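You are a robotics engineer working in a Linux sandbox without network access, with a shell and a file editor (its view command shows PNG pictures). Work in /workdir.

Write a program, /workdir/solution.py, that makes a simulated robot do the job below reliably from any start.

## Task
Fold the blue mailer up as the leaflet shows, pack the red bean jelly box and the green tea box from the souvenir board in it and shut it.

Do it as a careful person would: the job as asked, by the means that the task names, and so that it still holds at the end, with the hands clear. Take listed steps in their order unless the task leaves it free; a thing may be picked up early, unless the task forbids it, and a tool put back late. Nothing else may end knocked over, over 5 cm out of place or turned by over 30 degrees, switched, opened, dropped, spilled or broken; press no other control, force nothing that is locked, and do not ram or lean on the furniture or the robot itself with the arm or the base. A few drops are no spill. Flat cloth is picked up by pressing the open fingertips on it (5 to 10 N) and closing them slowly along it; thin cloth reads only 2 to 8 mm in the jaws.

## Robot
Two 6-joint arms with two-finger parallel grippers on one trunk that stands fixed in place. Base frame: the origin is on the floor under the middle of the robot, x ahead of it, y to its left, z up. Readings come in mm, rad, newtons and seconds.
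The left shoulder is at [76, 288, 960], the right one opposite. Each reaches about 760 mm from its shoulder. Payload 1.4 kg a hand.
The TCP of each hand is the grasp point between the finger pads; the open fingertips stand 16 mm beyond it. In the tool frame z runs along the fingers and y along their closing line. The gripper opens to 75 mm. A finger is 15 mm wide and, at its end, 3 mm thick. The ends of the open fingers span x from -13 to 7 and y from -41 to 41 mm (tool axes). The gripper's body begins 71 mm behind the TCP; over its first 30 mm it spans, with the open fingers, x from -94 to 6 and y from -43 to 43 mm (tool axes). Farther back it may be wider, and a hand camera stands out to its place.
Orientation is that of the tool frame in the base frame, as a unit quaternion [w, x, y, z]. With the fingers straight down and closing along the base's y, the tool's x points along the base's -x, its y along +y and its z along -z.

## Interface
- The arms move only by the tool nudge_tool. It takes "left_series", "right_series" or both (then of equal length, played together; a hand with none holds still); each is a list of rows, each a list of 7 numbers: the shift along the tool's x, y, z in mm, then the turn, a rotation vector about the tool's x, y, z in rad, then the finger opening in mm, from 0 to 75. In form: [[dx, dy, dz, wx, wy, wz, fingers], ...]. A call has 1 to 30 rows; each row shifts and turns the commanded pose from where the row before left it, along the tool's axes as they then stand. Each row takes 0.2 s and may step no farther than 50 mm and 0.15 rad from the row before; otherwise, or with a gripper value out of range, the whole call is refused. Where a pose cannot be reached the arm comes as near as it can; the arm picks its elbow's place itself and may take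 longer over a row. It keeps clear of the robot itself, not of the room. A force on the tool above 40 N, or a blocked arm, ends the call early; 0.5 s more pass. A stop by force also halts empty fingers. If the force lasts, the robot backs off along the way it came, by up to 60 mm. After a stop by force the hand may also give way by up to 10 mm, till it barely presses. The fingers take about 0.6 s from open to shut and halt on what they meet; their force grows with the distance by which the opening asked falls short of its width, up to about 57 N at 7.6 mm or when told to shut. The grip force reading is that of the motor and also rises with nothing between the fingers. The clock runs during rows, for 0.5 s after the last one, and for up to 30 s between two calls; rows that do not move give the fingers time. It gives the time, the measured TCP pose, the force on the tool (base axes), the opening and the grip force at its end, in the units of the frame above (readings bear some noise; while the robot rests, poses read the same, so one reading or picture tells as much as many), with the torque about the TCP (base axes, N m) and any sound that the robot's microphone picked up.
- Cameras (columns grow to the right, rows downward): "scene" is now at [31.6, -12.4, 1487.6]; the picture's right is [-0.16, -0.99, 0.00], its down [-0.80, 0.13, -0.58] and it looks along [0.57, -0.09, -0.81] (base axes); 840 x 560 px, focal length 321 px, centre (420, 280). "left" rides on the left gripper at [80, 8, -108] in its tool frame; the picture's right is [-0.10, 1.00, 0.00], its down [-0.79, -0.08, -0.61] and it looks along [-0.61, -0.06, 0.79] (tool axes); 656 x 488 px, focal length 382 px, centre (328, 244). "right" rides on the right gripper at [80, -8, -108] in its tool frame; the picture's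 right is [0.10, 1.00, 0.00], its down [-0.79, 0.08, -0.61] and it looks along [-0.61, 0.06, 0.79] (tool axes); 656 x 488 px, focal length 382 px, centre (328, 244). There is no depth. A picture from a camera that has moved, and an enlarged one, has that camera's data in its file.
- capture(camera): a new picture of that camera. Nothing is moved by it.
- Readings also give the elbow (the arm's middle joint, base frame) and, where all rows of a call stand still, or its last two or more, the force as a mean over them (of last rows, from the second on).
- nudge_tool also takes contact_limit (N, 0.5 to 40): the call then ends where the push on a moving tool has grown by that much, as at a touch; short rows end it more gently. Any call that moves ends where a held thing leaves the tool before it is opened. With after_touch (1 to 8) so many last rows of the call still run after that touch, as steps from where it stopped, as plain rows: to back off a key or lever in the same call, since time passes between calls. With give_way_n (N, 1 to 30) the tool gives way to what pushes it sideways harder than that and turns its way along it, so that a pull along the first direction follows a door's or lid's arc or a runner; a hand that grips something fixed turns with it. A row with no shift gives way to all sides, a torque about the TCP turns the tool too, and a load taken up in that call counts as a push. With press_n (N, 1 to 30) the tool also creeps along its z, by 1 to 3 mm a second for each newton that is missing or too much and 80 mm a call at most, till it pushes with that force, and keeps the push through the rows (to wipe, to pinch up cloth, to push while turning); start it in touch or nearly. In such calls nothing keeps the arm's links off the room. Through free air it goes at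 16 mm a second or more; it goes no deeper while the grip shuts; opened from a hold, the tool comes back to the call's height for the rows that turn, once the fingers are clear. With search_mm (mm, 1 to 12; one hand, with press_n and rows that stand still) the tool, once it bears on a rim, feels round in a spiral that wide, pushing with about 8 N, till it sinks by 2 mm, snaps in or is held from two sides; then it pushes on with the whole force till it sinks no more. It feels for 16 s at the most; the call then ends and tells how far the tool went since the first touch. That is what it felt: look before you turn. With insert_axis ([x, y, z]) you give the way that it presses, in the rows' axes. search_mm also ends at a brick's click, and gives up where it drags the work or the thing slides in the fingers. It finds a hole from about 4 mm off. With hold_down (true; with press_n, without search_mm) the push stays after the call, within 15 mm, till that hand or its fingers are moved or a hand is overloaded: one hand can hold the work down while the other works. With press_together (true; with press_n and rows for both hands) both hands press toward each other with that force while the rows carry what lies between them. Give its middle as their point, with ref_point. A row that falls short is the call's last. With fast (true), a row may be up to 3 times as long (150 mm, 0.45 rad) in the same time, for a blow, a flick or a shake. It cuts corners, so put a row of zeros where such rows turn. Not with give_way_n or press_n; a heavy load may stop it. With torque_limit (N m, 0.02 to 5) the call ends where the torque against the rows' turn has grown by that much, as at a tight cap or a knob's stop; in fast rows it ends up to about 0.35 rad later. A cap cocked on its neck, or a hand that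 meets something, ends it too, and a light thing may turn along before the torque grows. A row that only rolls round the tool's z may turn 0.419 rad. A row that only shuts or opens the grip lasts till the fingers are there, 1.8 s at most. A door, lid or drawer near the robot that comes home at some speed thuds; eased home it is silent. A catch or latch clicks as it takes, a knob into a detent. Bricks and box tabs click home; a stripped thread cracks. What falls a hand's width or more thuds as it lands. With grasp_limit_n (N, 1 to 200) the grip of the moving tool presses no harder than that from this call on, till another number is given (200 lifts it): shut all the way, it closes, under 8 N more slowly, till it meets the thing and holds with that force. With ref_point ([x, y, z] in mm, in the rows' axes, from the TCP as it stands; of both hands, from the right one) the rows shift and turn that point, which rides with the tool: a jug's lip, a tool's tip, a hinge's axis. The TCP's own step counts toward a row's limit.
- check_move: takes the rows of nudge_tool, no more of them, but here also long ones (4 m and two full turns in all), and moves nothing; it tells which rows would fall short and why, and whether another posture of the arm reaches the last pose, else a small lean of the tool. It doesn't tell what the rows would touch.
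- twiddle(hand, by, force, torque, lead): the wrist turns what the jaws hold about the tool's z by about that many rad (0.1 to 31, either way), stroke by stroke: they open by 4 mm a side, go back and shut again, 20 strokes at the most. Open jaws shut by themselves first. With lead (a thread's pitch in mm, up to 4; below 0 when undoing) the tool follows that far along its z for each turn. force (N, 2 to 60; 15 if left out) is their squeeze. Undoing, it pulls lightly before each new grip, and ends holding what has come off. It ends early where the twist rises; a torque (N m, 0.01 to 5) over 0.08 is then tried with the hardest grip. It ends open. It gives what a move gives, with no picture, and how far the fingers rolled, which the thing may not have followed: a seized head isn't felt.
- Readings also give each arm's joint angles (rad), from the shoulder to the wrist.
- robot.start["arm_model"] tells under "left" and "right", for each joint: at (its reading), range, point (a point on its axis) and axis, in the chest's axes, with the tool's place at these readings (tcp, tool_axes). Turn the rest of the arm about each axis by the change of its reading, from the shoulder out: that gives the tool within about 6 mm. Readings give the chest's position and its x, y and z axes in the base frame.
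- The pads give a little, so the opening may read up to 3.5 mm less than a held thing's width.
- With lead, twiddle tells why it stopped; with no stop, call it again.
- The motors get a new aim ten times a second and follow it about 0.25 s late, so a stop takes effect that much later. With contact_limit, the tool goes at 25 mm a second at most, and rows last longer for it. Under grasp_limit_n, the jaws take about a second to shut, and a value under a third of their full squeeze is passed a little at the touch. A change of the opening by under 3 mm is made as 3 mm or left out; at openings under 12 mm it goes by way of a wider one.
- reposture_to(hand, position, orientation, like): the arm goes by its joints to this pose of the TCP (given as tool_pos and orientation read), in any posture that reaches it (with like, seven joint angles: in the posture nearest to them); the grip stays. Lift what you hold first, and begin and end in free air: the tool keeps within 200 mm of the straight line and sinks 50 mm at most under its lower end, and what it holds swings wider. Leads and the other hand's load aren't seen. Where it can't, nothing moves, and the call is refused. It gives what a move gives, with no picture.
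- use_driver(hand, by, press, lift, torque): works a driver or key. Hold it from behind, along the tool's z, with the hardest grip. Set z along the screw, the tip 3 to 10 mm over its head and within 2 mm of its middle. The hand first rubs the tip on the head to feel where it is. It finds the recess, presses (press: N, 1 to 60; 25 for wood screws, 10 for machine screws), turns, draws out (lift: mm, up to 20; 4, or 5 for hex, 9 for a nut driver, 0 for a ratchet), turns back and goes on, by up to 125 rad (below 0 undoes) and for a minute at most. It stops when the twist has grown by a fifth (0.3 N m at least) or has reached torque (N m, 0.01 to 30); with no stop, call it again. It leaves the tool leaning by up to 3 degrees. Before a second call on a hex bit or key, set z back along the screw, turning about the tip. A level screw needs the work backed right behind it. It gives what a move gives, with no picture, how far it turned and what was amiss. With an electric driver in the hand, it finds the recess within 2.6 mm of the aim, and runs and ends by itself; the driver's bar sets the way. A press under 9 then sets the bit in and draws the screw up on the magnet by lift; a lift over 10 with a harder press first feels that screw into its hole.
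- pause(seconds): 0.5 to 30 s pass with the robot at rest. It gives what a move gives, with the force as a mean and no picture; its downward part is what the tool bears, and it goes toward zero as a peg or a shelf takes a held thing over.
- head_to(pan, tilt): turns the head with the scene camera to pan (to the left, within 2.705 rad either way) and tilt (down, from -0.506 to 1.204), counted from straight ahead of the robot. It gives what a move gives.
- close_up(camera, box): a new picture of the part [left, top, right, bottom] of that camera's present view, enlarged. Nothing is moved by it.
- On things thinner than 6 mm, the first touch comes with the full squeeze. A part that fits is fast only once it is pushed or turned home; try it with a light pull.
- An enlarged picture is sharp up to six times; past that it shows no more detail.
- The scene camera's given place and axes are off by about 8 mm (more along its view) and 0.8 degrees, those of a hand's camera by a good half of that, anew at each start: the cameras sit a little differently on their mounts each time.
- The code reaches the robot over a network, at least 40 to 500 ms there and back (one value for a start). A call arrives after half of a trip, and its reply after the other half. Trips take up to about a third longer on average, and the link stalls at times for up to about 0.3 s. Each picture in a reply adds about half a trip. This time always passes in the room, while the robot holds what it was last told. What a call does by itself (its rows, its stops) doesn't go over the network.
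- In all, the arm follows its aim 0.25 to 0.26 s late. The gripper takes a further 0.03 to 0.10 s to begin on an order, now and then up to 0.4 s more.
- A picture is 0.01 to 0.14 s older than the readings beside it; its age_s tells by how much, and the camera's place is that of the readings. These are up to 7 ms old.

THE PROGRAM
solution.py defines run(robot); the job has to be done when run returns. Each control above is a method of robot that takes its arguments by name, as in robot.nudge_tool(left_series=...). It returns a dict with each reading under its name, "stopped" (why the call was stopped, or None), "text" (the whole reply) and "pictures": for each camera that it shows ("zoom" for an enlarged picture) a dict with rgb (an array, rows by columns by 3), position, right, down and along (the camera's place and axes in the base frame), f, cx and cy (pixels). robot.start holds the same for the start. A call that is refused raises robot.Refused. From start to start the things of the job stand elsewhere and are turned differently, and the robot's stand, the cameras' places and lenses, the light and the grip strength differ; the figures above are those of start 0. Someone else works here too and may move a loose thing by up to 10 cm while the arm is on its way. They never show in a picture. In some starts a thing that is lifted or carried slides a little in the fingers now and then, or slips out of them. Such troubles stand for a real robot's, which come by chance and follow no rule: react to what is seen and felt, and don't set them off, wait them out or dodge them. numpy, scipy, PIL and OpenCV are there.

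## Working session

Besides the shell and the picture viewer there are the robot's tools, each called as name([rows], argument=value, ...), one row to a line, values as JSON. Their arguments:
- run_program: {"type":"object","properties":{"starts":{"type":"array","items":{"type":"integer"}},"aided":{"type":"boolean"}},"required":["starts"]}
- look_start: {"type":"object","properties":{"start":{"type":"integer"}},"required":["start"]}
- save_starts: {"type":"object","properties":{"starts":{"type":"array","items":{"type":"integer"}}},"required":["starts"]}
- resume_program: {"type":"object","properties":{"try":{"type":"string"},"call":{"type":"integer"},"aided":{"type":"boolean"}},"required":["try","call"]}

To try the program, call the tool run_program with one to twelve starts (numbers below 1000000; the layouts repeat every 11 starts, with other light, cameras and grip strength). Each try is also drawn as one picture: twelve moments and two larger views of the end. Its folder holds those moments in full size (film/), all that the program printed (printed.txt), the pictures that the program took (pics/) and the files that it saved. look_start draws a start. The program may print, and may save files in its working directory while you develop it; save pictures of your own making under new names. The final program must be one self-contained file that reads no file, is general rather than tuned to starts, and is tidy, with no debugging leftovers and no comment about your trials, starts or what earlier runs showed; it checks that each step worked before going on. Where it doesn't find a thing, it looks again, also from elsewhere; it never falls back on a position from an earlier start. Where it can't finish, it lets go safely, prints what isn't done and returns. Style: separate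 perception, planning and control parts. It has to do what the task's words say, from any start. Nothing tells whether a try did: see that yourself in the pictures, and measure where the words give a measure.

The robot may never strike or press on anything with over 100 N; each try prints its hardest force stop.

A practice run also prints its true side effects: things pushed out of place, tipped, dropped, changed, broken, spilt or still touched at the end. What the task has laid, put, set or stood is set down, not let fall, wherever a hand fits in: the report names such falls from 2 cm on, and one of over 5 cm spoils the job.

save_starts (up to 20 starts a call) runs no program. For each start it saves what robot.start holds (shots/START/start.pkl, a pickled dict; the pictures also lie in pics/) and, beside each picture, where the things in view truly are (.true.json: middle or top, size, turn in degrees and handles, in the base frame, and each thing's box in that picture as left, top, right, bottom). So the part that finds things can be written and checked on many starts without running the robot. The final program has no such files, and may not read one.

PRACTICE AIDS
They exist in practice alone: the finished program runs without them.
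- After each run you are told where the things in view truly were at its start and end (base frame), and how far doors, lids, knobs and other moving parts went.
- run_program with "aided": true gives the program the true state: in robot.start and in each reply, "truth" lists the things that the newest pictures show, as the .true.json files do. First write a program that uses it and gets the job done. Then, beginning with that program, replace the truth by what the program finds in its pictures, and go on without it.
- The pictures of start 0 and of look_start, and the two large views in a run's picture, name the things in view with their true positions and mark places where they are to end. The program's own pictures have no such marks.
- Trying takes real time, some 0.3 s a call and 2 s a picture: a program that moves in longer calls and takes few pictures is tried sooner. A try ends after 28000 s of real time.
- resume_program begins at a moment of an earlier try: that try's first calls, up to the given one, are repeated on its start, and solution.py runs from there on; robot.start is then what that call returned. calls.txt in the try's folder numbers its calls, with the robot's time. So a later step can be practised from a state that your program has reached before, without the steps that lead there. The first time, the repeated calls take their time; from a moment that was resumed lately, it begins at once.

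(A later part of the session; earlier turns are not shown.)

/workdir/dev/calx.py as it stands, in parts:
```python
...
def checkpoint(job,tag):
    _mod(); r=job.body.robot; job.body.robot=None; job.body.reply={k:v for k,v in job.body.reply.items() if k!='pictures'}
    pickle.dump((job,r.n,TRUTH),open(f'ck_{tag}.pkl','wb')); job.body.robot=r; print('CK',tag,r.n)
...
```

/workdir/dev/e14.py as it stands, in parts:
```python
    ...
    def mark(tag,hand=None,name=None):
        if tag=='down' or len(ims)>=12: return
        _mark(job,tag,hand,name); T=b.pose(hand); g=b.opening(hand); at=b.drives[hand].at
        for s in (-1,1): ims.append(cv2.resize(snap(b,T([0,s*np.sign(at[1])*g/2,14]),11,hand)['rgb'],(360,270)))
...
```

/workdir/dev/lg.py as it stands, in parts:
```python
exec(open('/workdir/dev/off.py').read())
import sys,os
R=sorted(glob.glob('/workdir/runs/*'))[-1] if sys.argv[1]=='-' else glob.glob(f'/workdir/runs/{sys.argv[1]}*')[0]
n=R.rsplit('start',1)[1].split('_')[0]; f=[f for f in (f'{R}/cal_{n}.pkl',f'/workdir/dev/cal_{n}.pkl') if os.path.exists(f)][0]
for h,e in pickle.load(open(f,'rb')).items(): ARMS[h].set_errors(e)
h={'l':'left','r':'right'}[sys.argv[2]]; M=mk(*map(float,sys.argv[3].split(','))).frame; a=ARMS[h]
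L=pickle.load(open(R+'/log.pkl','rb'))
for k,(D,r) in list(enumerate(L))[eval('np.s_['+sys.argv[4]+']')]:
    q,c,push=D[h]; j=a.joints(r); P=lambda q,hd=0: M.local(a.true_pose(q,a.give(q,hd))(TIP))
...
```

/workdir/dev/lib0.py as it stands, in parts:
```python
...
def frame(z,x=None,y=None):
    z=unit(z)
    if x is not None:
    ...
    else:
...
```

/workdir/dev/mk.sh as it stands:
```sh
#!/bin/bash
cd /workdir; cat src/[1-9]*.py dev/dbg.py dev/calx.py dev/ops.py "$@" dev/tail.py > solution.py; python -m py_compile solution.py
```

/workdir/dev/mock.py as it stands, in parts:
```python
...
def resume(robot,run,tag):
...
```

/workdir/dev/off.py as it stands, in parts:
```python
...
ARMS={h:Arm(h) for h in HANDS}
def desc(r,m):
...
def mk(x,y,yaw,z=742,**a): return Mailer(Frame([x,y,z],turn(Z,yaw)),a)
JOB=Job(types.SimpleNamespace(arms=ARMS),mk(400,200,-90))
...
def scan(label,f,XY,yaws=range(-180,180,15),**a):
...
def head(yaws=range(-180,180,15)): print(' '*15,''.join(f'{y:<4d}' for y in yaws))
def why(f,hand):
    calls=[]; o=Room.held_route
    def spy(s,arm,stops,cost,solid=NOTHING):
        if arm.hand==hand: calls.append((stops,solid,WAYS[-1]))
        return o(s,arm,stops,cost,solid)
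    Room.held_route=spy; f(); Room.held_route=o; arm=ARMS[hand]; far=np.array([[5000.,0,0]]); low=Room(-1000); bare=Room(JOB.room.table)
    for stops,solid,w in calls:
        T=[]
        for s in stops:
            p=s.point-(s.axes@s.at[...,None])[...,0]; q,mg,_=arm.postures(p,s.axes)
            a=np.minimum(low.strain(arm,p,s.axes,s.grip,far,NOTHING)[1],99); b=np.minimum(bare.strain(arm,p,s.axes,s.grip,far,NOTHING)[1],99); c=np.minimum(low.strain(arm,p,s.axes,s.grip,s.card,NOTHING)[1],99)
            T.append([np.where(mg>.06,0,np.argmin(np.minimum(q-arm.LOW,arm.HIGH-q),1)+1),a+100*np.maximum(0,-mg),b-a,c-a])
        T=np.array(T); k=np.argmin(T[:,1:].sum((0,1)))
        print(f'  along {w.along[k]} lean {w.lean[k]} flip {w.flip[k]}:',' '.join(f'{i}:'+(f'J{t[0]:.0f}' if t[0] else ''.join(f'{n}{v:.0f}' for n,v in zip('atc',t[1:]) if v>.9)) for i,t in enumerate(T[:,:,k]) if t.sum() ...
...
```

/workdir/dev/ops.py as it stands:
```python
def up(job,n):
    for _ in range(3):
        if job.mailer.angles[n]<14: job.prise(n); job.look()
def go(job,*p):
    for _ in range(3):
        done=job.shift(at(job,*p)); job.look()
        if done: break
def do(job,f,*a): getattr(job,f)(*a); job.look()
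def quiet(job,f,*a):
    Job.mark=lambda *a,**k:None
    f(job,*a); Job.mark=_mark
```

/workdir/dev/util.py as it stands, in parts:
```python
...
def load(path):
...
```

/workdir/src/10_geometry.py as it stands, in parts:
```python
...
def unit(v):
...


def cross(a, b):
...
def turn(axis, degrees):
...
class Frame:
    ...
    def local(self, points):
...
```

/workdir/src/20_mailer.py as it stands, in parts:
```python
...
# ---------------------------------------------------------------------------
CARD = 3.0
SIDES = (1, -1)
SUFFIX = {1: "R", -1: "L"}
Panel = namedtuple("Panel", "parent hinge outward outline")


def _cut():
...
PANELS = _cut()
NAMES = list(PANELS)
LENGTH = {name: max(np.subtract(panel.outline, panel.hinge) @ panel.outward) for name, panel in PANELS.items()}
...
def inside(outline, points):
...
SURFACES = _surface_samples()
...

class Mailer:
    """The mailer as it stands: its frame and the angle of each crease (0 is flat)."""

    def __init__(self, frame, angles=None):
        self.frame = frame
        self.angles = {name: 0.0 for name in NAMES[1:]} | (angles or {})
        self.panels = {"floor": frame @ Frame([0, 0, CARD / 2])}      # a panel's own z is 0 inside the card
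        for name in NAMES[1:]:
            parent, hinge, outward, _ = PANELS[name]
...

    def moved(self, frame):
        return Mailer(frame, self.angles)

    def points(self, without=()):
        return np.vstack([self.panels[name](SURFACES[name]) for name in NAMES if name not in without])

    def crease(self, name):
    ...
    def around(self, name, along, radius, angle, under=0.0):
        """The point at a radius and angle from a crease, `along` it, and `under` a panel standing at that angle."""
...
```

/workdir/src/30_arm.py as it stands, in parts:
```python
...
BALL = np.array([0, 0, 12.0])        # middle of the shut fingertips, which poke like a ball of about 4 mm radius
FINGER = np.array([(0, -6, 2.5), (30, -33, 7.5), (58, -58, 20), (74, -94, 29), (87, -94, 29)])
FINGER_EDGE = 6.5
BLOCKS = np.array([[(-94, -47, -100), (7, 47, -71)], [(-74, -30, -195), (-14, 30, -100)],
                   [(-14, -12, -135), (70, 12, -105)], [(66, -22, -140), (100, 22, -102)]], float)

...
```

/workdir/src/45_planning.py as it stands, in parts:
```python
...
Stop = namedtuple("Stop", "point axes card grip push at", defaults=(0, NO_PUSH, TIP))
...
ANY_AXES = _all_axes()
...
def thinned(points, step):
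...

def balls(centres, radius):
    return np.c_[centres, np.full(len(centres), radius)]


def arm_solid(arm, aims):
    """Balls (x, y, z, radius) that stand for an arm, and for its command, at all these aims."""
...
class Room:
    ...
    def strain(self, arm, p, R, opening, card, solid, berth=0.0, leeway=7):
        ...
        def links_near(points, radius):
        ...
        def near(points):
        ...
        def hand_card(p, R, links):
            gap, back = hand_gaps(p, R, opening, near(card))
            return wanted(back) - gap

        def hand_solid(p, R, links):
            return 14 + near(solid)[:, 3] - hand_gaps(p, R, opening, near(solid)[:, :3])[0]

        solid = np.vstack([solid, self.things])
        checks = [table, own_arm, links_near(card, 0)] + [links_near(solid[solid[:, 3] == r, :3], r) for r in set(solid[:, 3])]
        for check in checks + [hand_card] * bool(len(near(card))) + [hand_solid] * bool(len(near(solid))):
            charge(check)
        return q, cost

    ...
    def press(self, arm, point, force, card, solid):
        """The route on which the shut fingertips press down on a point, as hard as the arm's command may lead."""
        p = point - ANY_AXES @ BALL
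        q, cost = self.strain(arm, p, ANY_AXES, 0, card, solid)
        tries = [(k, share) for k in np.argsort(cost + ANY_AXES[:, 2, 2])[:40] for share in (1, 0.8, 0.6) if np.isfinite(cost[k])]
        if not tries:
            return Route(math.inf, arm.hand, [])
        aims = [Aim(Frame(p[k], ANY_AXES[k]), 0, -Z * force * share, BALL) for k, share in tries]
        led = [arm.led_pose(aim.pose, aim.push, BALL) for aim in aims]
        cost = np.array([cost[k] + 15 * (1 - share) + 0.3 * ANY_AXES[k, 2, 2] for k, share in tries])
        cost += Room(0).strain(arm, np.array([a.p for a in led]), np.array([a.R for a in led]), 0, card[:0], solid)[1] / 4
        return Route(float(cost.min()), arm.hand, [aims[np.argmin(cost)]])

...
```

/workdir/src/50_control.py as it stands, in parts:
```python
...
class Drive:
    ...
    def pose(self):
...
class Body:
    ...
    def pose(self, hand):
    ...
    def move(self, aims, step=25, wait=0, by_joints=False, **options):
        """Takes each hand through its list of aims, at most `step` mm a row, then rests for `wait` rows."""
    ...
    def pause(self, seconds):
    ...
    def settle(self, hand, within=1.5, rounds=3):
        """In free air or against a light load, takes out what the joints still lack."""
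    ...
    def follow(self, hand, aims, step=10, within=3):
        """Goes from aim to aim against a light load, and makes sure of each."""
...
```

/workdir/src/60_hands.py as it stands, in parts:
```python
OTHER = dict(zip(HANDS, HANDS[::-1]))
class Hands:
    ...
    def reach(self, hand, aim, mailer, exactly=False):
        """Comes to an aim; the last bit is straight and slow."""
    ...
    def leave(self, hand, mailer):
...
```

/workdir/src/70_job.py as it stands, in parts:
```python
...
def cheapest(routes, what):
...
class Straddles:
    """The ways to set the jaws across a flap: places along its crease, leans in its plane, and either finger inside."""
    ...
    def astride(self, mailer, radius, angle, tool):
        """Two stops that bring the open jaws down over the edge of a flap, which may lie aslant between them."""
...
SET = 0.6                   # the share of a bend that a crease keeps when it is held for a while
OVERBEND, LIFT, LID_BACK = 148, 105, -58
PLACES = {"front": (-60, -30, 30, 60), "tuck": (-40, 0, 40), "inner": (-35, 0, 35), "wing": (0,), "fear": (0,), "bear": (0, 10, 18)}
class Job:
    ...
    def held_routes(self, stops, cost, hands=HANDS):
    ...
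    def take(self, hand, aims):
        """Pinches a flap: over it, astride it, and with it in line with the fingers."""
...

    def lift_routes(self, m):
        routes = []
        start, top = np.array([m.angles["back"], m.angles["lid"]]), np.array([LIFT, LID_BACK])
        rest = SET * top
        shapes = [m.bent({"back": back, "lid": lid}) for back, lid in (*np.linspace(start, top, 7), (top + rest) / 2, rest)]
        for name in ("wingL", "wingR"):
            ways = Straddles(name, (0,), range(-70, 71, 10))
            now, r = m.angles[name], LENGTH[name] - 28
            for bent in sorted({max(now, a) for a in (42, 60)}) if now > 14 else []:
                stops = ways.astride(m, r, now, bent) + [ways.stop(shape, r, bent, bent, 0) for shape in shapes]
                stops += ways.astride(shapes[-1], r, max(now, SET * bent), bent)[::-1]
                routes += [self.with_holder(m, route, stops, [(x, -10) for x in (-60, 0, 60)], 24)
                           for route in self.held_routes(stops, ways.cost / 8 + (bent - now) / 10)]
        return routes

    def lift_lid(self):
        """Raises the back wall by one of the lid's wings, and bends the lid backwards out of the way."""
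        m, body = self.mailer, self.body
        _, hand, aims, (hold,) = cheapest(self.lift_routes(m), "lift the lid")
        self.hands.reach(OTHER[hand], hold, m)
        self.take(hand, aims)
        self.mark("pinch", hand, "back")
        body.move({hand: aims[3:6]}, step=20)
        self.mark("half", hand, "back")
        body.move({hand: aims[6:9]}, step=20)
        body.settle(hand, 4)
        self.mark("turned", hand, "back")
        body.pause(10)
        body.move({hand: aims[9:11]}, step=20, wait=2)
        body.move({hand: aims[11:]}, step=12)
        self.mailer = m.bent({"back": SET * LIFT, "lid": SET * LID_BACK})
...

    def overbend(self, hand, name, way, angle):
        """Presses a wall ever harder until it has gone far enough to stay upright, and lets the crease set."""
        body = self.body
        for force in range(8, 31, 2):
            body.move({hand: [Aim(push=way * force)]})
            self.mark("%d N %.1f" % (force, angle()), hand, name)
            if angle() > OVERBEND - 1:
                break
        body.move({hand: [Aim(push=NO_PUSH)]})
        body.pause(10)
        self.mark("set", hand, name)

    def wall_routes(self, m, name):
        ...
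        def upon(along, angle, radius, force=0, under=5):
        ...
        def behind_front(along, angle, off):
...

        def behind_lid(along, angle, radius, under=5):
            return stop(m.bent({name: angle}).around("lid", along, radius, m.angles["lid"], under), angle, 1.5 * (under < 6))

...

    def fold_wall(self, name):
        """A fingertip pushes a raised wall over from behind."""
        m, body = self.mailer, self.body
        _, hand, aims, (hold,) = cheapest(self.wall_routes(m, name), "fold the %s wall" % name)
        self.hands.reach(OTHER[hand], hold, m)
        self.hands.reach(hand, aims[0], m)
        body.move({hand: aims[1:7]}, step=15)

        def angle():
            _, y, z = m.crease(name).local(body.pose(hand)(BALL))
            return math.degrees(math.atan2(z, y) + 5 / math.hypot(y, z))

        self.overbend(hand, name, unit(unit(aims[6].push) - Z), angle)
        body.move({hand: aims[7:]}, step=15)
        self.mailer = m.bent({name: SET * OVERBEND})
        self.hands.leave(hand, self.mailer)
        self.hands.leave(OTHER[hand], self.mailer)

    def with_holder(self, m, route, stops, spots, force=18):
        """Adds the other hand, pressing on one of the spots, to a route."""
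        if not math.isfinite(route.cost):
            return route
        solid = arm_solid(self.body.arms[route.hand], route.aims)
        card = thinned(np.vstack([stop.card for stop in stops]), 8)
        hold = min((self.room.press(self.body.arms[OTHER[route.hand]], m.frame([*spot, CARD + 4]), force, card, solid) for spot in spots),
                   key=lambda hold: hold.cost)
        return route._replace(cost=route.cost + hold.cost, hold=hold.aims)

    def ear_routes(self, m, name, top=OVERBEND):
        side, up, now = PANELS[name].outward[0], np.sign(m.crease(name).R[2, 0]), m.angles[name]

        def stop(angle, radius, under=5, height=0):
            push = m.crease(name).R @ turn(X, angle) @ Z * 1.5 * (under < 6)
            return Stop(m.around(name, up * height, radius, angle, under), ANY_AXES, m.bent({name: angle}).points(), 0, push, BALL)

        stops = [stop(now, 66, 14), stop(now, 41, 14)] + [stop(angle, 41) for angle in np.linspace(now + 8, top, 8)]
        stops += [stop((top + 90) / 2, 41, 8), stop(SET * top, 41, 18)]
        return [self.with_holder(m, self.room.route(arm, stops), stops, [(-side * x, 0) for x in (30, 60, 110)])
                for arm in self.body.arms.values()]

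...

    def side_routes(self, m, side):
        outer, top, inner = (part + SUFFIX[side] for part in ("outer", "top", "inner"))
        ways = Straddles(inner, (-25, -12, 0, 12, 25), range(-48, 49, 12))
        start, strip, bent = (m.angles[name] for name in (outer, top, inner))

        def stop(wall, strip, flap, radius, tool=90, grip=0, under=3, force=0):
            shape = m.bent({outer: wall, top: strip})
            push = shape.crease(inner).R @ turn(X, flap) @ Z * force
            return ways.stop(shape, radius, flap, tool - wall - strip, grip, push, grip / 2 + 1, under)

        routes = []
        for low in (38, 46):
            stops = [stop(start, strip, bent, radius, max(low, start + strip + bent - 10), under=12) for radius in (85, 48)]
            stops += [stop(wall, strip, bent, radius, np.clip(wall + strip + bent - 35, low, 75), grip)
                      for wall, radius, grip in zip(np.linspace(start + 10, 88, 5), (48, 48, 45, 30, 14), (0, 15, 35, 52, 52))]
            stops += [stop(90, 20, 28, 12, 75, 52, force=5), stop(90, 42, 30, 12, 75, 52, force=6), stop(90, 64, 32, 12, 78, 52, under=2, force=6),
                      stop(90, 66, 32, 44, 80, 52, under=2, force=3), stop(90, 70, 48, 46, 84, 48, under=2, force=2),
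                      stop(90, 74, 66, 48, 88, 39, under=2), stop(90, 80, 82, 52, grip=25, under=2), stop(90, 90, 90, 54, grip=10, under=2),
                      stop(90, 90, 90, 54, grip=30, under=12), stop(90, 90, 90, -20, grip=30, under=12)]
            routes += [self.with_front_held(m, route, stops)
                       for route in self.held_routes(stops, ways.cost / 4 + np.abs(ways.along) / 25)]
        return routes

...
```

```bash
cd /workdir
python - <<'EOF'
s=open('/workdir/src/70_job.py').read()
a=s.index('    def ear_routes'); b=s.index('    def side_routes')
s=s[:a]+'''    def sweep_routes(self, m, name, to, rest):
        side, up, now = PANELS[name].outward[0], np.sign(m.crease(name).R[2, 0]), m.angles[name]
        way, r = np.sign(to - now), LENGTH[name] - 12
        along = up * (-10 if name.startswith("wing") else 0)

        def stop(angle, radius=r, under=5):
            shape = m.bent({name: angle})
            push = shape.crease(name).R @ turn(X, angle) @ Z * way * strength(name) / radius * (under < 6)
            shape = shape.loaded(name, shape.around(name, along, radius, angle), push)
            return Stop(shape.around(name, along, radius, angle, way * under), ANY_AXES, shape.points(), 0, push, BALL)

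        stops = [stop(now, r + 25, 14), stop(now, r, 14)] + [stop(angle) for angle in np.linspace(now + way * 8, to, 2 + int(abs(to - now) / 25))]
        stops += [stop((to + rest) / 2, r, 8), stop(rest, r, 18)]
        return [self.with_holder(m, self.room.route(arm, stops), stops, [(-side * x, 0) for x in (30, 60, 110)])
                for arm in self.body.arms.values()]

    def sweep(self, name, to, rest):
        """A fingertip sweeps an ear or a wing round, past the angle at which it is to rest."""
        m, body = self.mailer, self.body
        _, hand, aims, (hold,) = cheapest(self.sweep_routes(m, name, to, rest), "fold the flap " + name)
        self.hands.reach(OTHER[hand], hold, m)
        self.hands.reach(hand, aims[0], m)
        body.settle(hand)
        body.follow(hand, aims[1:-2], within=3.5)
        self.mark("in", hand, name)
        body.pause(10)
        body.move({hand: aims[-2:]}, step=10)
        self.mailer = m.bent({name: rest})
        self.hands.leave(hand, self.mailer)
        self.hands.leave(OTHER[hand], self.mailer)

'''+s[b:]
a=s.index('    def lift_routes'); b=s.index('    def overbend')
s=s[:a]+'''    def lift_routes(self, m):
        routes = []
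        for name, top in ((name, top) for name in ("wingL", "wingR") for top in (92, 80, 68) if m.angles[name] > 14):
            ways = Straddles(name, (0,), range(-70, 71, 10))
            now, r = m.angles[name], LENGTH[name] - 26
            shapes = [m.bent({"back": back}) for back in (*np.linspace(m.angles["back"], top, 7), 0.8 * top, 0.6 * top)]
            for bent in sorted({max(now, a) for a in (42, 60, 80)}):
                stops = ways.astride(m, r, now, bent) + [ways.stop(shape, r, bent, bent, 0) for shape in shapes]
                stops += ways.astride(shapes[-1], r, max(now, SET * bent), bent)[::-1]
                routes += [self.with_holder(m, route, stops, [(x, -10) for x in (-60, 0, 60)], 24)
                           for route in self.held_routes(stops, ways.cost / 8 + (bent - now) / 10 + (92 - top) / 4)]
        return routes

    def lift_lid(self):
        """Raises the back wall and the lid by one of the lid's wings."""
        m, body = self.mailer, self.body
        _, hand, aims, (hold,) = cheapest(self.lift_routes(m), "lift the lid")
        self.hands.reach(OTHER[hand], hold, m)
        self.take(hand, aims)
        body.move({hand: aims[3:9]}, step=20)
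        body.settle(hand, 4)
        self.mark("turned", hand, "back")
        body.pause(10)
        body.move({hand: aims[9:11]}, step=20, wait=2)
        body.move({hand: aims[11:]}, step=12)
        self.mailer = m.bent({"back": 45})
        self.hands.leave(hand, self.mailer)
        self.hands.leave(OTHER[hand], self.mailer)

'''+s[b:]
s=s.replace('OVERBEND, LIFT, LID_BACK = 148, 105, -58','OVERBEND = 148')
s=s.replace('''            _, y, z = m.crease(name).local(body.pose(hand)(BALL))
            return math.degrees(math.atan2(z, y) + 5 / math.hypot(y, z))''','''            _, y, z = m.crease(name).local(body.pose(hand)(BALL) - (body.pose(OTHER[hand])(BALL) - held) * [1, 1, 0])
            return math.degrees(math.atan2(z, y) + 5 / math.hypot(y, z))''').replace('''        self.hands.reach(hand, aims[0], m)
        body.move({hand: aims[1:7]}, step=15)
''','''        self.hands.reach(hand, aims[0], m)
        held = body.pose(OTHER[hand])(BALL)
        body.move({hand: aims[1:7]}, step=15)
''')
open('/workdir/src/70_job.py','w').write(s)
s=open('/workdir/src/20_mailer.py').read()
s=s.replace('''class Mailer:''','''def strength(name):
    """The moment (N mm) under which a crease gives way; it has bent by SPRING degrees by then."""
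    return 1.1 * np.ptp(np.array(PANELS[name].outline) @ np.abs(PANELS[name].outward[::-1]))


class Mailer:''').replace('''    def moved(self''','''    def loaded(self, name, point, force):
        """The shape while a force on a panel strains the free creases that carry it."""
        angles = {}
        while (name := PANELS[name].parent) != "floor":
            crease = self.crease(name)
            if name == "lid" or self.angles["outerL"] < 80 and self.angles["outerR"] < 80:
                angles[name] = self.angles[name] + SPRING * cross(point - crease.p, force) @ crease.R[:, 0] / strength(name)
        return self.bent(angles)

    def moved(self''').replace('CARD = 3.0\n','CARD = 3.0\nSPRING = 13.0\n')
open('/workdir/src/20_mailer.py','w').write(s)
EOF
cat > tmp/t.py <<'EOF'
exec(open('/workdir/dev/off.py').read())
Ys=range(-135,-44,15); head(Ys); I=dict(innerL=17,innerR=17); XY=[(400,170),(400,260)]
scan('liftL',lambda m:JOB.lift_routes(m),XY,Ys,wingL=22,front=30,**I)
scan('liftR',lambda m:JOB.lift_routes(m),XY,Ys,wingR=22,front=30,**I)
scan('back',lambda m:JOB.wall_routes(m,'back'),XY,Ys,wingR=25,wingL=25,front=30,back=42,**I)
done={}
for n in ('wingL','wingR'):
  scan(n,lambda m:JOB.sweep_routes(m,n,-15,0),XY,Ys,back=88,front=88,**I,**{n:30})
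for n in ('bearL','bearR','fearL','fearR'):
  A=dict(back=88,front=88,**I,**{n:-15},**done)
  scan(n,lambda m:JOB.sweep_routes(m,n,148,89),XY,Ys,**A); done[n]=90
for s in (-1,1):
  scan('side',lambda m:JOB.side_routes(m,s),XY,Ys,front=88,back=88,**I,**E)
EOF
time python tmp/t.py
```

```text
                -135-120-105-90 -75 -60 -45 
liftL  400,170   .   .   .   .  l10 l8  l6  
liftL  400,260   .   .   .   .  l11 l8  l8  
liftR  400,170  r7  r4  r5   .   .   .   .  
liftR  400,260  r7  r4  r6   .   .   .   .  
back   400,170  r1  r-0 r-0 l0  l-0 l-0 l1  
back   400,260  r12 r6  r0  l1  l0  l0  l2  
wingL  400,170  l-0 l-0 l-0 l-0 l-0 l-0 l-0 
wingL  400,260  l-0 l-0 l-0 l-0 l-0 l-0 l1  
wingR  400,170  r-0 r-0 r-0 r-0 r-0 r-0 r-0 
wingR  400,260  r-0 r-0 r-0 r-0 r-0 r-0 r-0 
bearL  400,170  l1  l2  l1  l1  l1  l2  l4  
bearL  400,260  l1  l2  l1  l1  l1  l1  l4  
bearR  400,170  r2  r1  r1  r1  r1  r1  r2  
bearR  400,260  r2  r1  r1  r1  r1  r2  r4  
fearL  400,170  l-0 l-0 l-0 l-0 l-0 l1  l2  
fearL  400,260  l0  l-0 l-0 l-0 l-0 l1  l3  
fearR  400,170  r2  r1  r0  r0  r0  r-0 r0  
fearR  400,260  r4  r1  r0  r0  r0  r0  r5  
side   400,170   .   .  l13 l13 l18  .   .  
side   400,260   .   .  l30 l13 l18  .   .  
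side   400,170   .   .  r81 r31 r12  .   .  
side   400,260   .   .   .   .   .  r19  .  
real	1m25.153s
user	1m57.318s
sys	0m0.888s
```

```bash
cd /workdir; python - <<'EOF'
s=open('/workdir/src/70_job.py').read()
a=s.index('    def lift_routes'); b=s.index('    def overbend')
open('/workdir/dev/lift_pinch.py','w').write(s[a:b])
s=s[:a]+s[b:]
a=s.index('        def behind_lid'); b=s.index('    def fold_wall')
s=s[:a]+'''        def behind_wing(side, angle, radius, under=5, along=10):
            wing = "wing" + SUFFIX[side]
            point = m.bent({name: angle}).around(wing, -side * along, radius, m.angles[wing] * (radius > 0), under)
            return stop(point, angle, 1.5 * (under < 6))

        routes = []
        for side in SIDES:
            if name == "front":
                x = 45 * side
                stops = [behind_front(x, now, 25)] + [behind_front(x, angle, 5) for angle in np.linspace(now, 85, 3)]
                stops += [upon(x, 105, 50, 4), upon(x, 124, 52, 4)]
                away = [upon(x, 100, 60, 0, 8), upon(x, 88, 80, 0, 20)]
            elif now + m.angles["wing" + SUFFIX[side]] > 14:
                x = 76 * side
                stops = [behind_wing(side, now, 72, 13), behind_wing(side, now, 46, 9)]
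                stops += [behind_wing(side, now + (128 - now) * share, radius)
                          for share, radius in ((0.08, 38), (0.2, 24), (0.36, 14), (0.54, 8), (0.72, 0), (0.9, -6))]
                stops += [behind_wing(side, 130, -6, along=-40)]
                away = [upon(x, 100, 55, 0, 8), upon(x, 88, 55, 0, 16)]
            else:
                continue
            stops += [upon(x, OVERBEND, 55, 4), upon(x, 120, 55, 0, 8)] + away
            spots = [m.frame.local(crease([side * x, -90, 0]))[:2] for x in (-115, -70, 0, 70, 115, 145)]
            routes += [self.with_holder(m, self.room.route(arm, stops), stops, spots, 24) for arm in self.body.arms.values()]
        return routes

'''+s[b:]
s=s.replace('body.move({hand: aims[1:7]}, step=15)','body.move({hand: aims[1:-3]}, step=15)').replace('unit(aims[6].push)','unit(aims[-4].push)').replace('body.move({hand: aims[7:]}, step=15)','body.move({hand: aims[-3:]}, step=15)')
s=s.replace('''        self.hands.reach(hand, aims[0], m)
        held =''','''        self.hands.reach(hand, aims[0], m)
        body.settle(hand)
        held =''')
open('/workdir/src/70_job.py','w').write(s)
EOF
cat > tmp/t.py <<'EOF'
exec(open('/workdir/dev/off.py').read())
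Ys=range(-135,-44,15); head(Ys); I=dict(innerL=17,innerR=17); XY=[(400,170),(400,260)]
for w in ('wingL','wingR'):
  scan('back',lambda m:JOB.wall_routes(m,'back'),XY,Ys,front=30,**I,**{w:22})
  m=mk(409,179,-87,front=30,**I,**{w:22})
  for r in JOB.wall_routes(m,'back'): print(desc(r,m))
EOF
time python tmp/t.py
```

```text
                -135-120-105-90 -75 -60 -45 
back   400,170   .   .  l4  l1  l1  l1  l2  
back   400,260   .   .  l12 l2  l2  l2  l2  
l 1.9 20@-111/-92 . . . 20@-147/-91 30@-147/-89 30@-171/-91 30@165/-95 . . . . .
r inf@0
back   400,170  r3  r1  r1  r2  r4  l6  l5  
back   400,260  r7  r3  r1  r3  l14 l5  l6  
l inf@12
r 2.6 50@-50/-0 . . . 40@-41/-6 . 50@-3/-18 . . . . 60@11/-31 .
real	0m16.937s
user	0m29.619s
sys	0m0.291s
```

```bash
cd /workdir; python - <<'EOF'
import re
def sub(f,*pairs):
    s=open(f).read()
    for a,b in pairs:
        assert a in s,(f,a)
        s=s.replace(a,b)
    open(f,'w').write(s)
open('/workdir/dev/sub.py','w').write('''def sub(f,*pairs):
    f='/workdir/'+f; s=open(f).read()
    for a,b in pairs:
        assert a in s,(f,a)
        s=s.replace(a,b)
    open(f,'w').write(s)
def span(f,a,b,new):
    f='/workdir/'+f; s=open(f).read(); i=s.index(a); j=s.index(b,i) if b else len(s); open(f,'w').write(s[:i]+new+s[j:])
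''')
sub('src/20_mailer.py',('''    def points(self, without=()):
        return np.vstack([self.panels[name](SURFACES[name]) for name in NAMES if name not in without])
''','''    def card(self, without=()):
        sheets = {name: frame for name, frame in self.panels.items() if name not in without}
        return Card(np.vstack([frame(SURFACES[name]) for name, frame in sheets.items()]), sheets)
'''),('''outward outline")
''','''outward outline")
Card = namedtuple("Card", "points sheets")          # the mailer as an obstacle: points on it, and its panels' frames
'''))
for f in ('src/60_hands.py','src/65_eyes.py','src/70_job.py'):
    s=open(f).read().replace('.points(','.card('); open(f,'w').write(s)
sub('src/70_job.py',('''        card = thinned(np.vstack([stop.card for stop in stops]), 8)
        hold = min''','''        card = swept(stops)
        hold = min'''),('''        card = thinned(np.vstack([stop.card for stop in stops]), 8)
        card = card[m.frame.local(card)[:, 1] > -50]
''','''        points = swept(stops).points
        card = Card(points[m.frame.local(points)[:, 1] > -50], {})
'''))
sub('src/45_planning.py',('near(card)','near(card.points)'),('links_near(card, 0)','links_near(card.points, 0)'),('card[:0]','Card(card.points[:0], {})'),
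('''        def hand_solid(''','''        def pierced(p, R, links):
            ends = p[:, None] + (FINGER_LINES + np.sign(FINGER_LINES) * Y * opening / 2) @ R.transpose(0, 2, 1)
            through = np.zeros(len(p), bool)
            for name, frame in card.sheets.items():
                a, b = frame.local(ends).reshape(len(p), -1, 2, 3).transpose(2, 0, 1, 3)
                pose, line = np.nonzero(a[..., 2] * b[..., 2] < 0)
                a, b = a[pose, line], b[pose, line]
                through[pose[inside(PANELS[name].outline, a + (b - a) * a[:, 2:] / (a - b)[:, 2:])]] = True
            return through * 10.0

        def hand_solid('''),('[table, own_arm, ','[table, own_arm, pierced, '),
('''def balls(''','''def swept(stops):
    """The card at all these stops at once."""
    return Card(thinned(np.vstack([stop.card.points for stop in stops]), 8), stops[0].card.sheets)


def balls('''))
sub('src/30_arm.py',('FINGER_EDGE = 6.5\n','FINGER_EDGE = 6.5\nFINGER_LINES = np.array([(x, side, z) for side in SIDES for x, z in ((3, 13), (3, -60), (-3, 13), (-66, -58))], float)\n'))
sub('dev/off.py',('far=np.array([[5000.,0,0]])','far=Card(np.array([[5000.,0,0]]),{})'))
EOF
cat >> tmp/t.py <<'EOF'
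done={}; XY=XY[:1]
scan('front',lambda m:JOB.wall_routes(m,'front'),XY,Ys,front=30,back=88,**I)
for n in ('bearL','bearR','fearL','fearR'):
  A=dict(back=88,front=88,**I,**{n:-15},**done)
  scan(n,lambda m:JOB.sweep_routes(m,n,148,89),XY,Ys,**A); done[n]=90
  m=mk(400,170,-90,**A)
  for r in JOB.sweep_routes(m,n,148,89): print(desc(r,m))
EOF
export OMP_NUM_THREADS=1 OPENBLAS_NUM_THREADS=1; time python tmp/t.py
```

```text
                -135-120-105-90 -75 -60 -45 
back   400,170   .   .   .  l21 l5  l2  l2  
back   400,260   .   .   .   .  l16 l5  l3  
l 16.7 60@-141/-52 . 70@-144/-54 90@-147/-57 80@-159/-66 70@-170/-78 60@-169/-76 . . . . 50@-175/-77 .
r inf@0
back   400,170  r3  r1  r1  r2   .   .   .  
back   400,260  r7  r3  r1  r5   .   .   .  
l inf@1
r 4.7 60@-31/-117 . 70@-29/-117 80@-15/-106 90@-15/-105 90@-3/-93 80@-3/-93 70@-3/-93 60@-3/-93 . . . .
front  400,170  l-0 r-0 r-0 r-0 r-0 l-0 r-0 
bearL  400,170   .   .  l3  l1  l1  l2  l4  
l 1.3 40@171/15 . . . . 30@-168/10 30@-144/7 . . . . .
r inf@0
bearR  400,170  r3  r1  r1  r1  r5   .   .  
l inf@1
r 0.8 40@-0/-106 . . . 40@-19/-110 50@-31/-114 50@-47/-119 50@-63/-122 . . . .
fearL  400,170  l-0 l-0 l-0 l-0 l-0 l1  l2  
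l -0.0 20@-144/9 . . . 20@180/11 . . . . . . .
r inf@5
fearR  400,170  r2  r1  r0  r0  r0  r-0 r1  
l inf@12
r 0.3 50@-16/-7 . . . . . . 50@-0/-15 40@-0/-13 . . .
real	0m30.049s
user	0m29.629s
sys	0m0.223s
```

```bash
cd /workdir; cat > dev/e23.py <<'EOF'
def run(robot):
    job=resume(robot,'036','p'); job.look(); quiet(job,go,395,170,-94); checkpoint(job,'b')
    do(job,'fold_wall','back')
    assert job.mailer.angles['back']>75
    do(job,'fold_wall','front'); checkpoint(job,'c')
    for n in ('wingL','wingR'): do(job,'sweep',n,-8,0)
    for n in ('bearL','bearR','fearL','fearR'): do(job,'sweep',n,148,89)
    checkpoint(job,'d')
EOF
dev/mk.sh dev/e23.py; python dev/mock.py dev/e23.py 10
```

```text
start 10 [move the mailer: l7] EXC Trouble('no way was found to fold the back wall') [('run', 3), ('do', 8), ('fold_wall', 203), ('cheapest', 33), ('cheapest', 7)]
12 calls 25s cpu 2
```

resume_program(try="036_start10", call=103, aided=true)

```text
start 10: the program ran to its end; ended at 330 s after 31 calls; force stops 0; side effects: none; picture: runs/053_start10/film.png
truly, at the start (base frame, mm): blue mailer middle [426.0, 267.0, 747.0], turned -61.0 degrees; red bean jelly box middle [577.0, -98.0, 762.0], turned 8.0 degrees; blue mailer inside top [430.0, 269.0, 748.0], turned -61.0 degrees; green tea box middle [564.0, -5.0, 761.0], turned 8.0 degrees; blue mailer front wall middle [349.0, 224.0, 747.0], turned to 0.0 degrees (shut 90.0, open 0.0); blue mailer left front ear middle [294.0, 325.0, 747.0], turned to -0.0 degrees (shut 90.0, open 0.0); blue mailer left outer wall middle [365.0, 377.0, 747.0], turned to -0.0 degrees (shut 90.0, open 0.0); blue mailer right front ear middle [406.0, 124.0, 747.0], turned to -0.0 degrees (shut 90.0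, open 0.0); blue mailer left wall top middle [347.0, 409.0, 747.0], turned to 0.0 degrees (shut 90.0, open 0.0); blue mailer left inner wall middle [330.0, 439.0, 747.0], turned to 0.0 degrees (shut 90.0, open 0.0); blue mailer right outer wall middle [488.0, 157.0, 747.0], turned to -0.0 degrees (shut 90.0, open 0.0); blue mailer back wall middle [504.0, 311.0, 747.0], turned to -0.0 degrees (shut 90.0, open 0.0); blue mailer left back ear middle [447.0, 411.0, 747.0], turned to 0.0 degrees (shut 90.0, open 0.0); blue mailer right wall top middle [505.0, 126.0, 747.0], turned to 0.0 degrees (shut 90.0, open 0.0); blue mailer right back ear middle [559.0, 210.0, 747.0], turned to 0.0 degrees (shut 90.0, open 0.0); blue mailer right inner wall middle [523.0, 95.0, 747.0], turned to 0.0 degrees (shut 90.0, open 0.0)
truly, at the end (base frame, mm): blue mailer middle [475.0, 74.0, 761.0], turned -92.0 degrees; red bean jelly box middle [584.0, -115.0, 762.0], turned 11.0 degrees; blue mailer inside top [479.0, 74.0, 763.0], turned -92.0 degrees; green tea box middle [588.0, -58.0, 761.0], turned 40.0 degrees; blue mailer left inner wall middle [482.0, 270.0, 753.0], turned to 16.2 degrees (shut 90.0, open 0.0); blue mailer left front ear middle [398.0, 193.0, 769.0], turned to -0.0 degrees (shut 90.0, open 0.0); blue mailer left wall top middle [481.0, 235.0, 747.0], turned to -0.2 degrees (shut 90.0, open 0.0); blue mailer left outer wall middle [480.0, 200.0, 750.0], turned to 0.8 degrees (shut 90.0, open 0.0)
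truly, parts that move: blue mailer front wall turns from 90 (shut) to 0 (open) degrees: 0 at the start, 0 to 80.2 on the way, 35.6 at the end; blue mailer left front ear turns from 90 (shut) to 0 (open) degrees: -0 at the start, -0 to -0 on the way, -0 at the end; blue mailer left outer wall turns from 90 (shut) to 0 (open) degrees: -0 at the start, -0 to 0.8 on the way, 0.8 at the end; blue mailer right front ear turns from 90 (shut) to 0 (open) degrees: -0 at the start, -0 to 1.3 on the way, 1.2 at the end; blue mailer left wall top turns from 90 (shut) to 0 (open) degrees: 0 at the start, -0.2 to 0.5 on the way, -0.2 at the end; blue mailer left inner wall turns from 90 (shut) to 0 (open) degrees: 0 at the start, 0 to 16.9 on the way, 16.2 at the end; blue mailer right outer wall turns from 90 (shut) to 0 (open) degrees: -0 at the start, -2.3 to 1.3 on the way, -2.3 at the end; blue mailer back wall turns from 90 (shut) to 0 (open) degrees: -0 at the start, -0 to 1.7 on the way, 0.6 at the end
LOOK  front=36 innerL=17 wingL=22 x=416 y=299 yaw=-94
LOOK  front=36 innerL=17 wingL=22 x=411 y=179 yaw=-86
CK b 116
8 N 176.9 [[-76.2  -0.2   7.4] g0/40] innerR=19
set [[-71.1   7.   21.2] g0/40] 
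LOOK  innerL=16 tilt=5 x=475 y=74 yaw=-92
EXC AssertionError() [('run', 1430)]
```

```bash
cd /workdir; python dev/lg.py 053 r 411,179,-86,745.5 '14:30' | cut -c1-200; cat > tmp/t.py <<'EOF'
exec(open('/workdir/dev/off.py').read())
L=pickle.load(open('runs/053_start10/log.pkl','rb'))
for k,(D,r) in enumerate(L):
    print(k,[(t['name'],t['now']) for t in r.get('truth',[]) if 'wing' in t['name']]) if r.get('truth') else 0
EOF
python tmp/t.py | tail -22
```

```text
14 aim [112.2 -33.3   4.4] cmd [170.3 -89.  -94.5] is [114.1 -36.4  -0.3] F [ 7.3 -1.9 23.9] dq [  0.9   7.    2.3   9.8 -10.5  -3.1] 0.0
15 aim [112.2 -33.3   4.4] cmd [170.3 -89.  -94.5] is [114.2 -36.5  -0.8] F [ 6.5 -2.5 24.1] dq [  0.9   7.    2.3   9.8 -10.5  -3.1] 0.0
16 aim [112.2 -33.3   4.4] cmd [170.3 -89.  -94.5] is [113.9 -36.1  -0.4] F [ 7.5 -3.2 23.7] dq [  0.9   7.    2.3   9.9 -10.5  -3.2] 0.0
17 aim [112.2 -33.3   4.4] cmd [170.3 -89.  -94.5] is [113.9 -36.1  -0.4] F [ 5.8 -3.  22.8] dq [  0.9   7.    2.3   9.9 -10.5  -3.2] 0.0
18 aim [112.2 -33.3   4.4] cmd [170.3 -89.  -94.5] is [113.7 -35.8  -0.1] F [ 5.8 -2.  23.4] dq [  0.9   7.    2.3  10.1 -10.5  -3.2] 0.0
19 aim [112.2 -33.3   4.4] cmd [170.3 -89.  -94.5] is [113.7 -35.8  -0.1] F [ 5.7 -2.3 22.9] dq [  0.9   7.    2.3  10.1 -10.5  -3.2] 0.0
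20 aim [112.2 -33.3   4.4] cmd [170.3 -89.  -94.5] is [113.8 -35.9  -0.7] F [ 6.4 -2.7 24. ] dq [  0.9   6.9   2.3  10.2 -10.5  -3.2] 0.0
21 aim [112.2 -33.3   4.4] cmd [170.3 -89.  -94.5] is [113.8 -35.9  -0.7] F [ 5.  -2.9 22.8] dq [  0.9   6.9   2.3  10.2 -10.5  -3.2] 0.0
22 aim [112.2 -33.3   4.4] cmd [170.3 -89.  -94.5] is [113.8 -35.9  -0.7] F [ 6.4 -3.9 23.9] dq [  0.9   6.9   2.3  10.2 -10.5  -3.2] 0.0
23 aim [133.9 -41.1  23.6] cmd [137.  -42.9  26. ] is [131.5 -45.3  23.5] F [-4.9  5.6 -5.4] dq [-0.5 -0.9  0.6  0.4 -0.5  0.1] 0.0
24 aim [133.9 -41.1  23.6] cmd [137.  -42.9  26. ] is [132.4 -46.   22.8] F [-2.4  2.  -3. ] dq [-0.4 -0.9  0.5  0.3 -0.5  0.1] 0.0
25 aim [ 654.1 -175.2  222.1] cmd [ 657.1 -177.5  228.2] is [ 654.8 -175.6  223. ] F [-2.1 -1.7 -2.7] dq [-0.2 -0.5 -0.6  0.5 -0.2 -0.5] 0.0
4 []
5 []
6 [('blue mailer right lid wing', 23.7)]
7 [('blue mailer right lid wing', 23.7)]
8 []
9 []
10 [('blue mailer left lid wing', 22.0)]
11 [('blue mailer right lid wing', 23.7)]
12 [('blue mailer right lid wing', 23.7)]
13 [('blue mailer left lid wing', 22.0)]
14 [('blue mailer left lid wing', 22.0)]
15 [('blue mailer left lid wing', 22.0)]
16 [('blue mailer left lid wing', 29.5)]
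17 []
18 []
19 []
20 []
21 [('blue mailer left lid wing', 29.5)]
22 [('blue mailer left lid wing', 29.5)]
23 [('blue mailer left lid wing', 29.5)]
24 [('blue mailer right lid wing', 23.7)]
25 []
```

View /workdir/runs/053_start10/film.png

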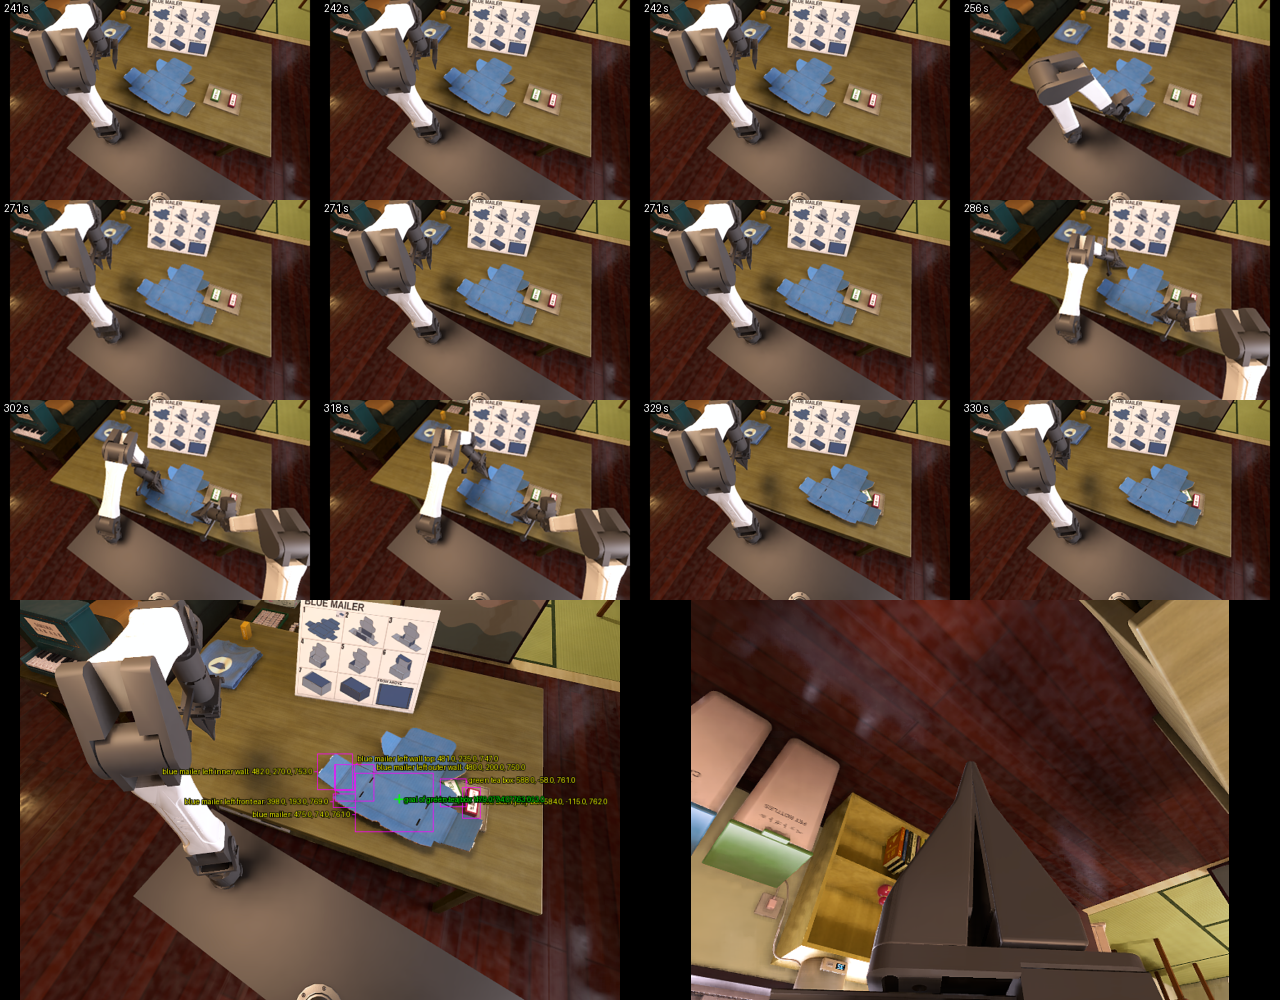

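```bash
cd /workdir; python - <<'EOF'
exec(open('/workdir/dev/sub.py').read())
sub('src/70_job.py',('spots = [m.frame.local(crease([side * x, -90, 0]))[:2] for x in (-115, -70, 0, 70, 115, 145)]','spots = [m.frame.local(crease([x, -90, 0]))[:2] for x in (-80, -40, 0, 40, 80) + (-120, 120) * (name == "front")]'))
EOF
cat > tmp/t.py <<'EOF'
exec(open('/workdir/dev/off.py').read())
Ys=range(-150,-14,15); head(Ys); I=dict(innerL=17,innerR=17); XY=[(400,205),(400,280)]
for w in ('wingL','wingR'):
  scan('back',lambda m:JOB.wall_routes(m,'back'),XY,Ys,front=30,**I,**{w:22})
EOF
export OMP_NUM_THREADS=1 OPENBLAS_NUM_THREADS=1; time python tmp/t.py
```

```text
                -150-135-120-105-90 -75 -60 -45 -30 -15 
back   400,205   .   .   .   .   .   .   .   .   .   .  
back   400,280   .   .   .   .   .   .   .   .   .   .  
back   400,205   .   .   .   .   .   .   .   .   .   .  
back   400,280   .   .   .   .   .   .   .   .   .   .  
real	0m10.003s
user	0m9.838s
sys	0m0.124s
```

```bash
cd /workdir; cat > tmp/t.py <<'EOF'
exec(open('/workdir/dev/off.py').read())
I=dict(innerL=17,innerR=17)
def wh(self,m,route,stops,spots,force=18):
    if np.isfinite(route.cost):
        print(desc(route,m))
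        for n in (4,6,7,8,len(stops)):
            solid=arm_solid(ARMS[route.hand],route.aims[:n]); card=swept(stops[:n])
            print(n,[[round(min(99,self.room.press(ARMS[OTHER[route.hand]],m.frame([x,y,7]),force,card,solid).cost)) for x in (-85,-40,0,40,85)] for y in (-40,0,30)])
    return route
Job.with_holder=wh
JOB.wall_routes(mk(400,205,-105,front=30,wingR=22,**I),'back')
JOB.wall_routes(mk(400,205,-60,front=30,wingL=22,**I),'back')
EOF
export OMP_NUM_THREADS=1 OPENBLAS_NUM_THREADS=1; time python tmp/t.py
```

```text
r 0.6 60@1/-82 . 70@2/-83 80@3/-85 . 70@2/-83 . . . . . . .
4 [[0, 0, 0, 0, 0], [0, 0, 0, 0, 0], [0, 0, 0, 0, 0]]
6 [[0, 0, 0, 0, 0], [0, 0, 0, 0, 0], [0, 0, 0, 0, 0]]
7 [[0, 0, 0, 0, 0], [0, 0, 0, 0, 0], [0, 0, 0, 0, 0]]
8 [[0, 0, 0, 0, 1], [0, 1, 1, 0, 5], [0, 3, 3, 7, 10]]
13 [[99, 99, 99, 99, 99], [99, 99, 99, 99, 99], [99, 99, 99, 99, 99]]
l 2.5 60@-168/-79 . 70@-171/-81 80@-174/-83 70@176/-89 . . . . 60@178/-86 . . .
4 [[0, 0, 0, 0, 0], [0, 0, 0, 0, 0], [0, 0, 0, 0, 0]]
6 [[0, 0, 0, 0, 0], [0, 0, 0, 0, 0], [0, 0, 0, 0, 0]]
7 [[0, 0, 0, 0, 0], [0, 0, 0, 0, 0], [0, 0, 0, 0, 0]]
8 [[2, 0, 0, 0, 0], [6, 0, 0, 1, 0], [9, 12, 17, 8, 0]]
13 [[99, 99, 99, 99, 99], [99, 99, 99, 99, 99], [99, 99, 99, 99, 99]]
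real	0m8.466s
user	0m8.290s
sys	0m0.144s
```

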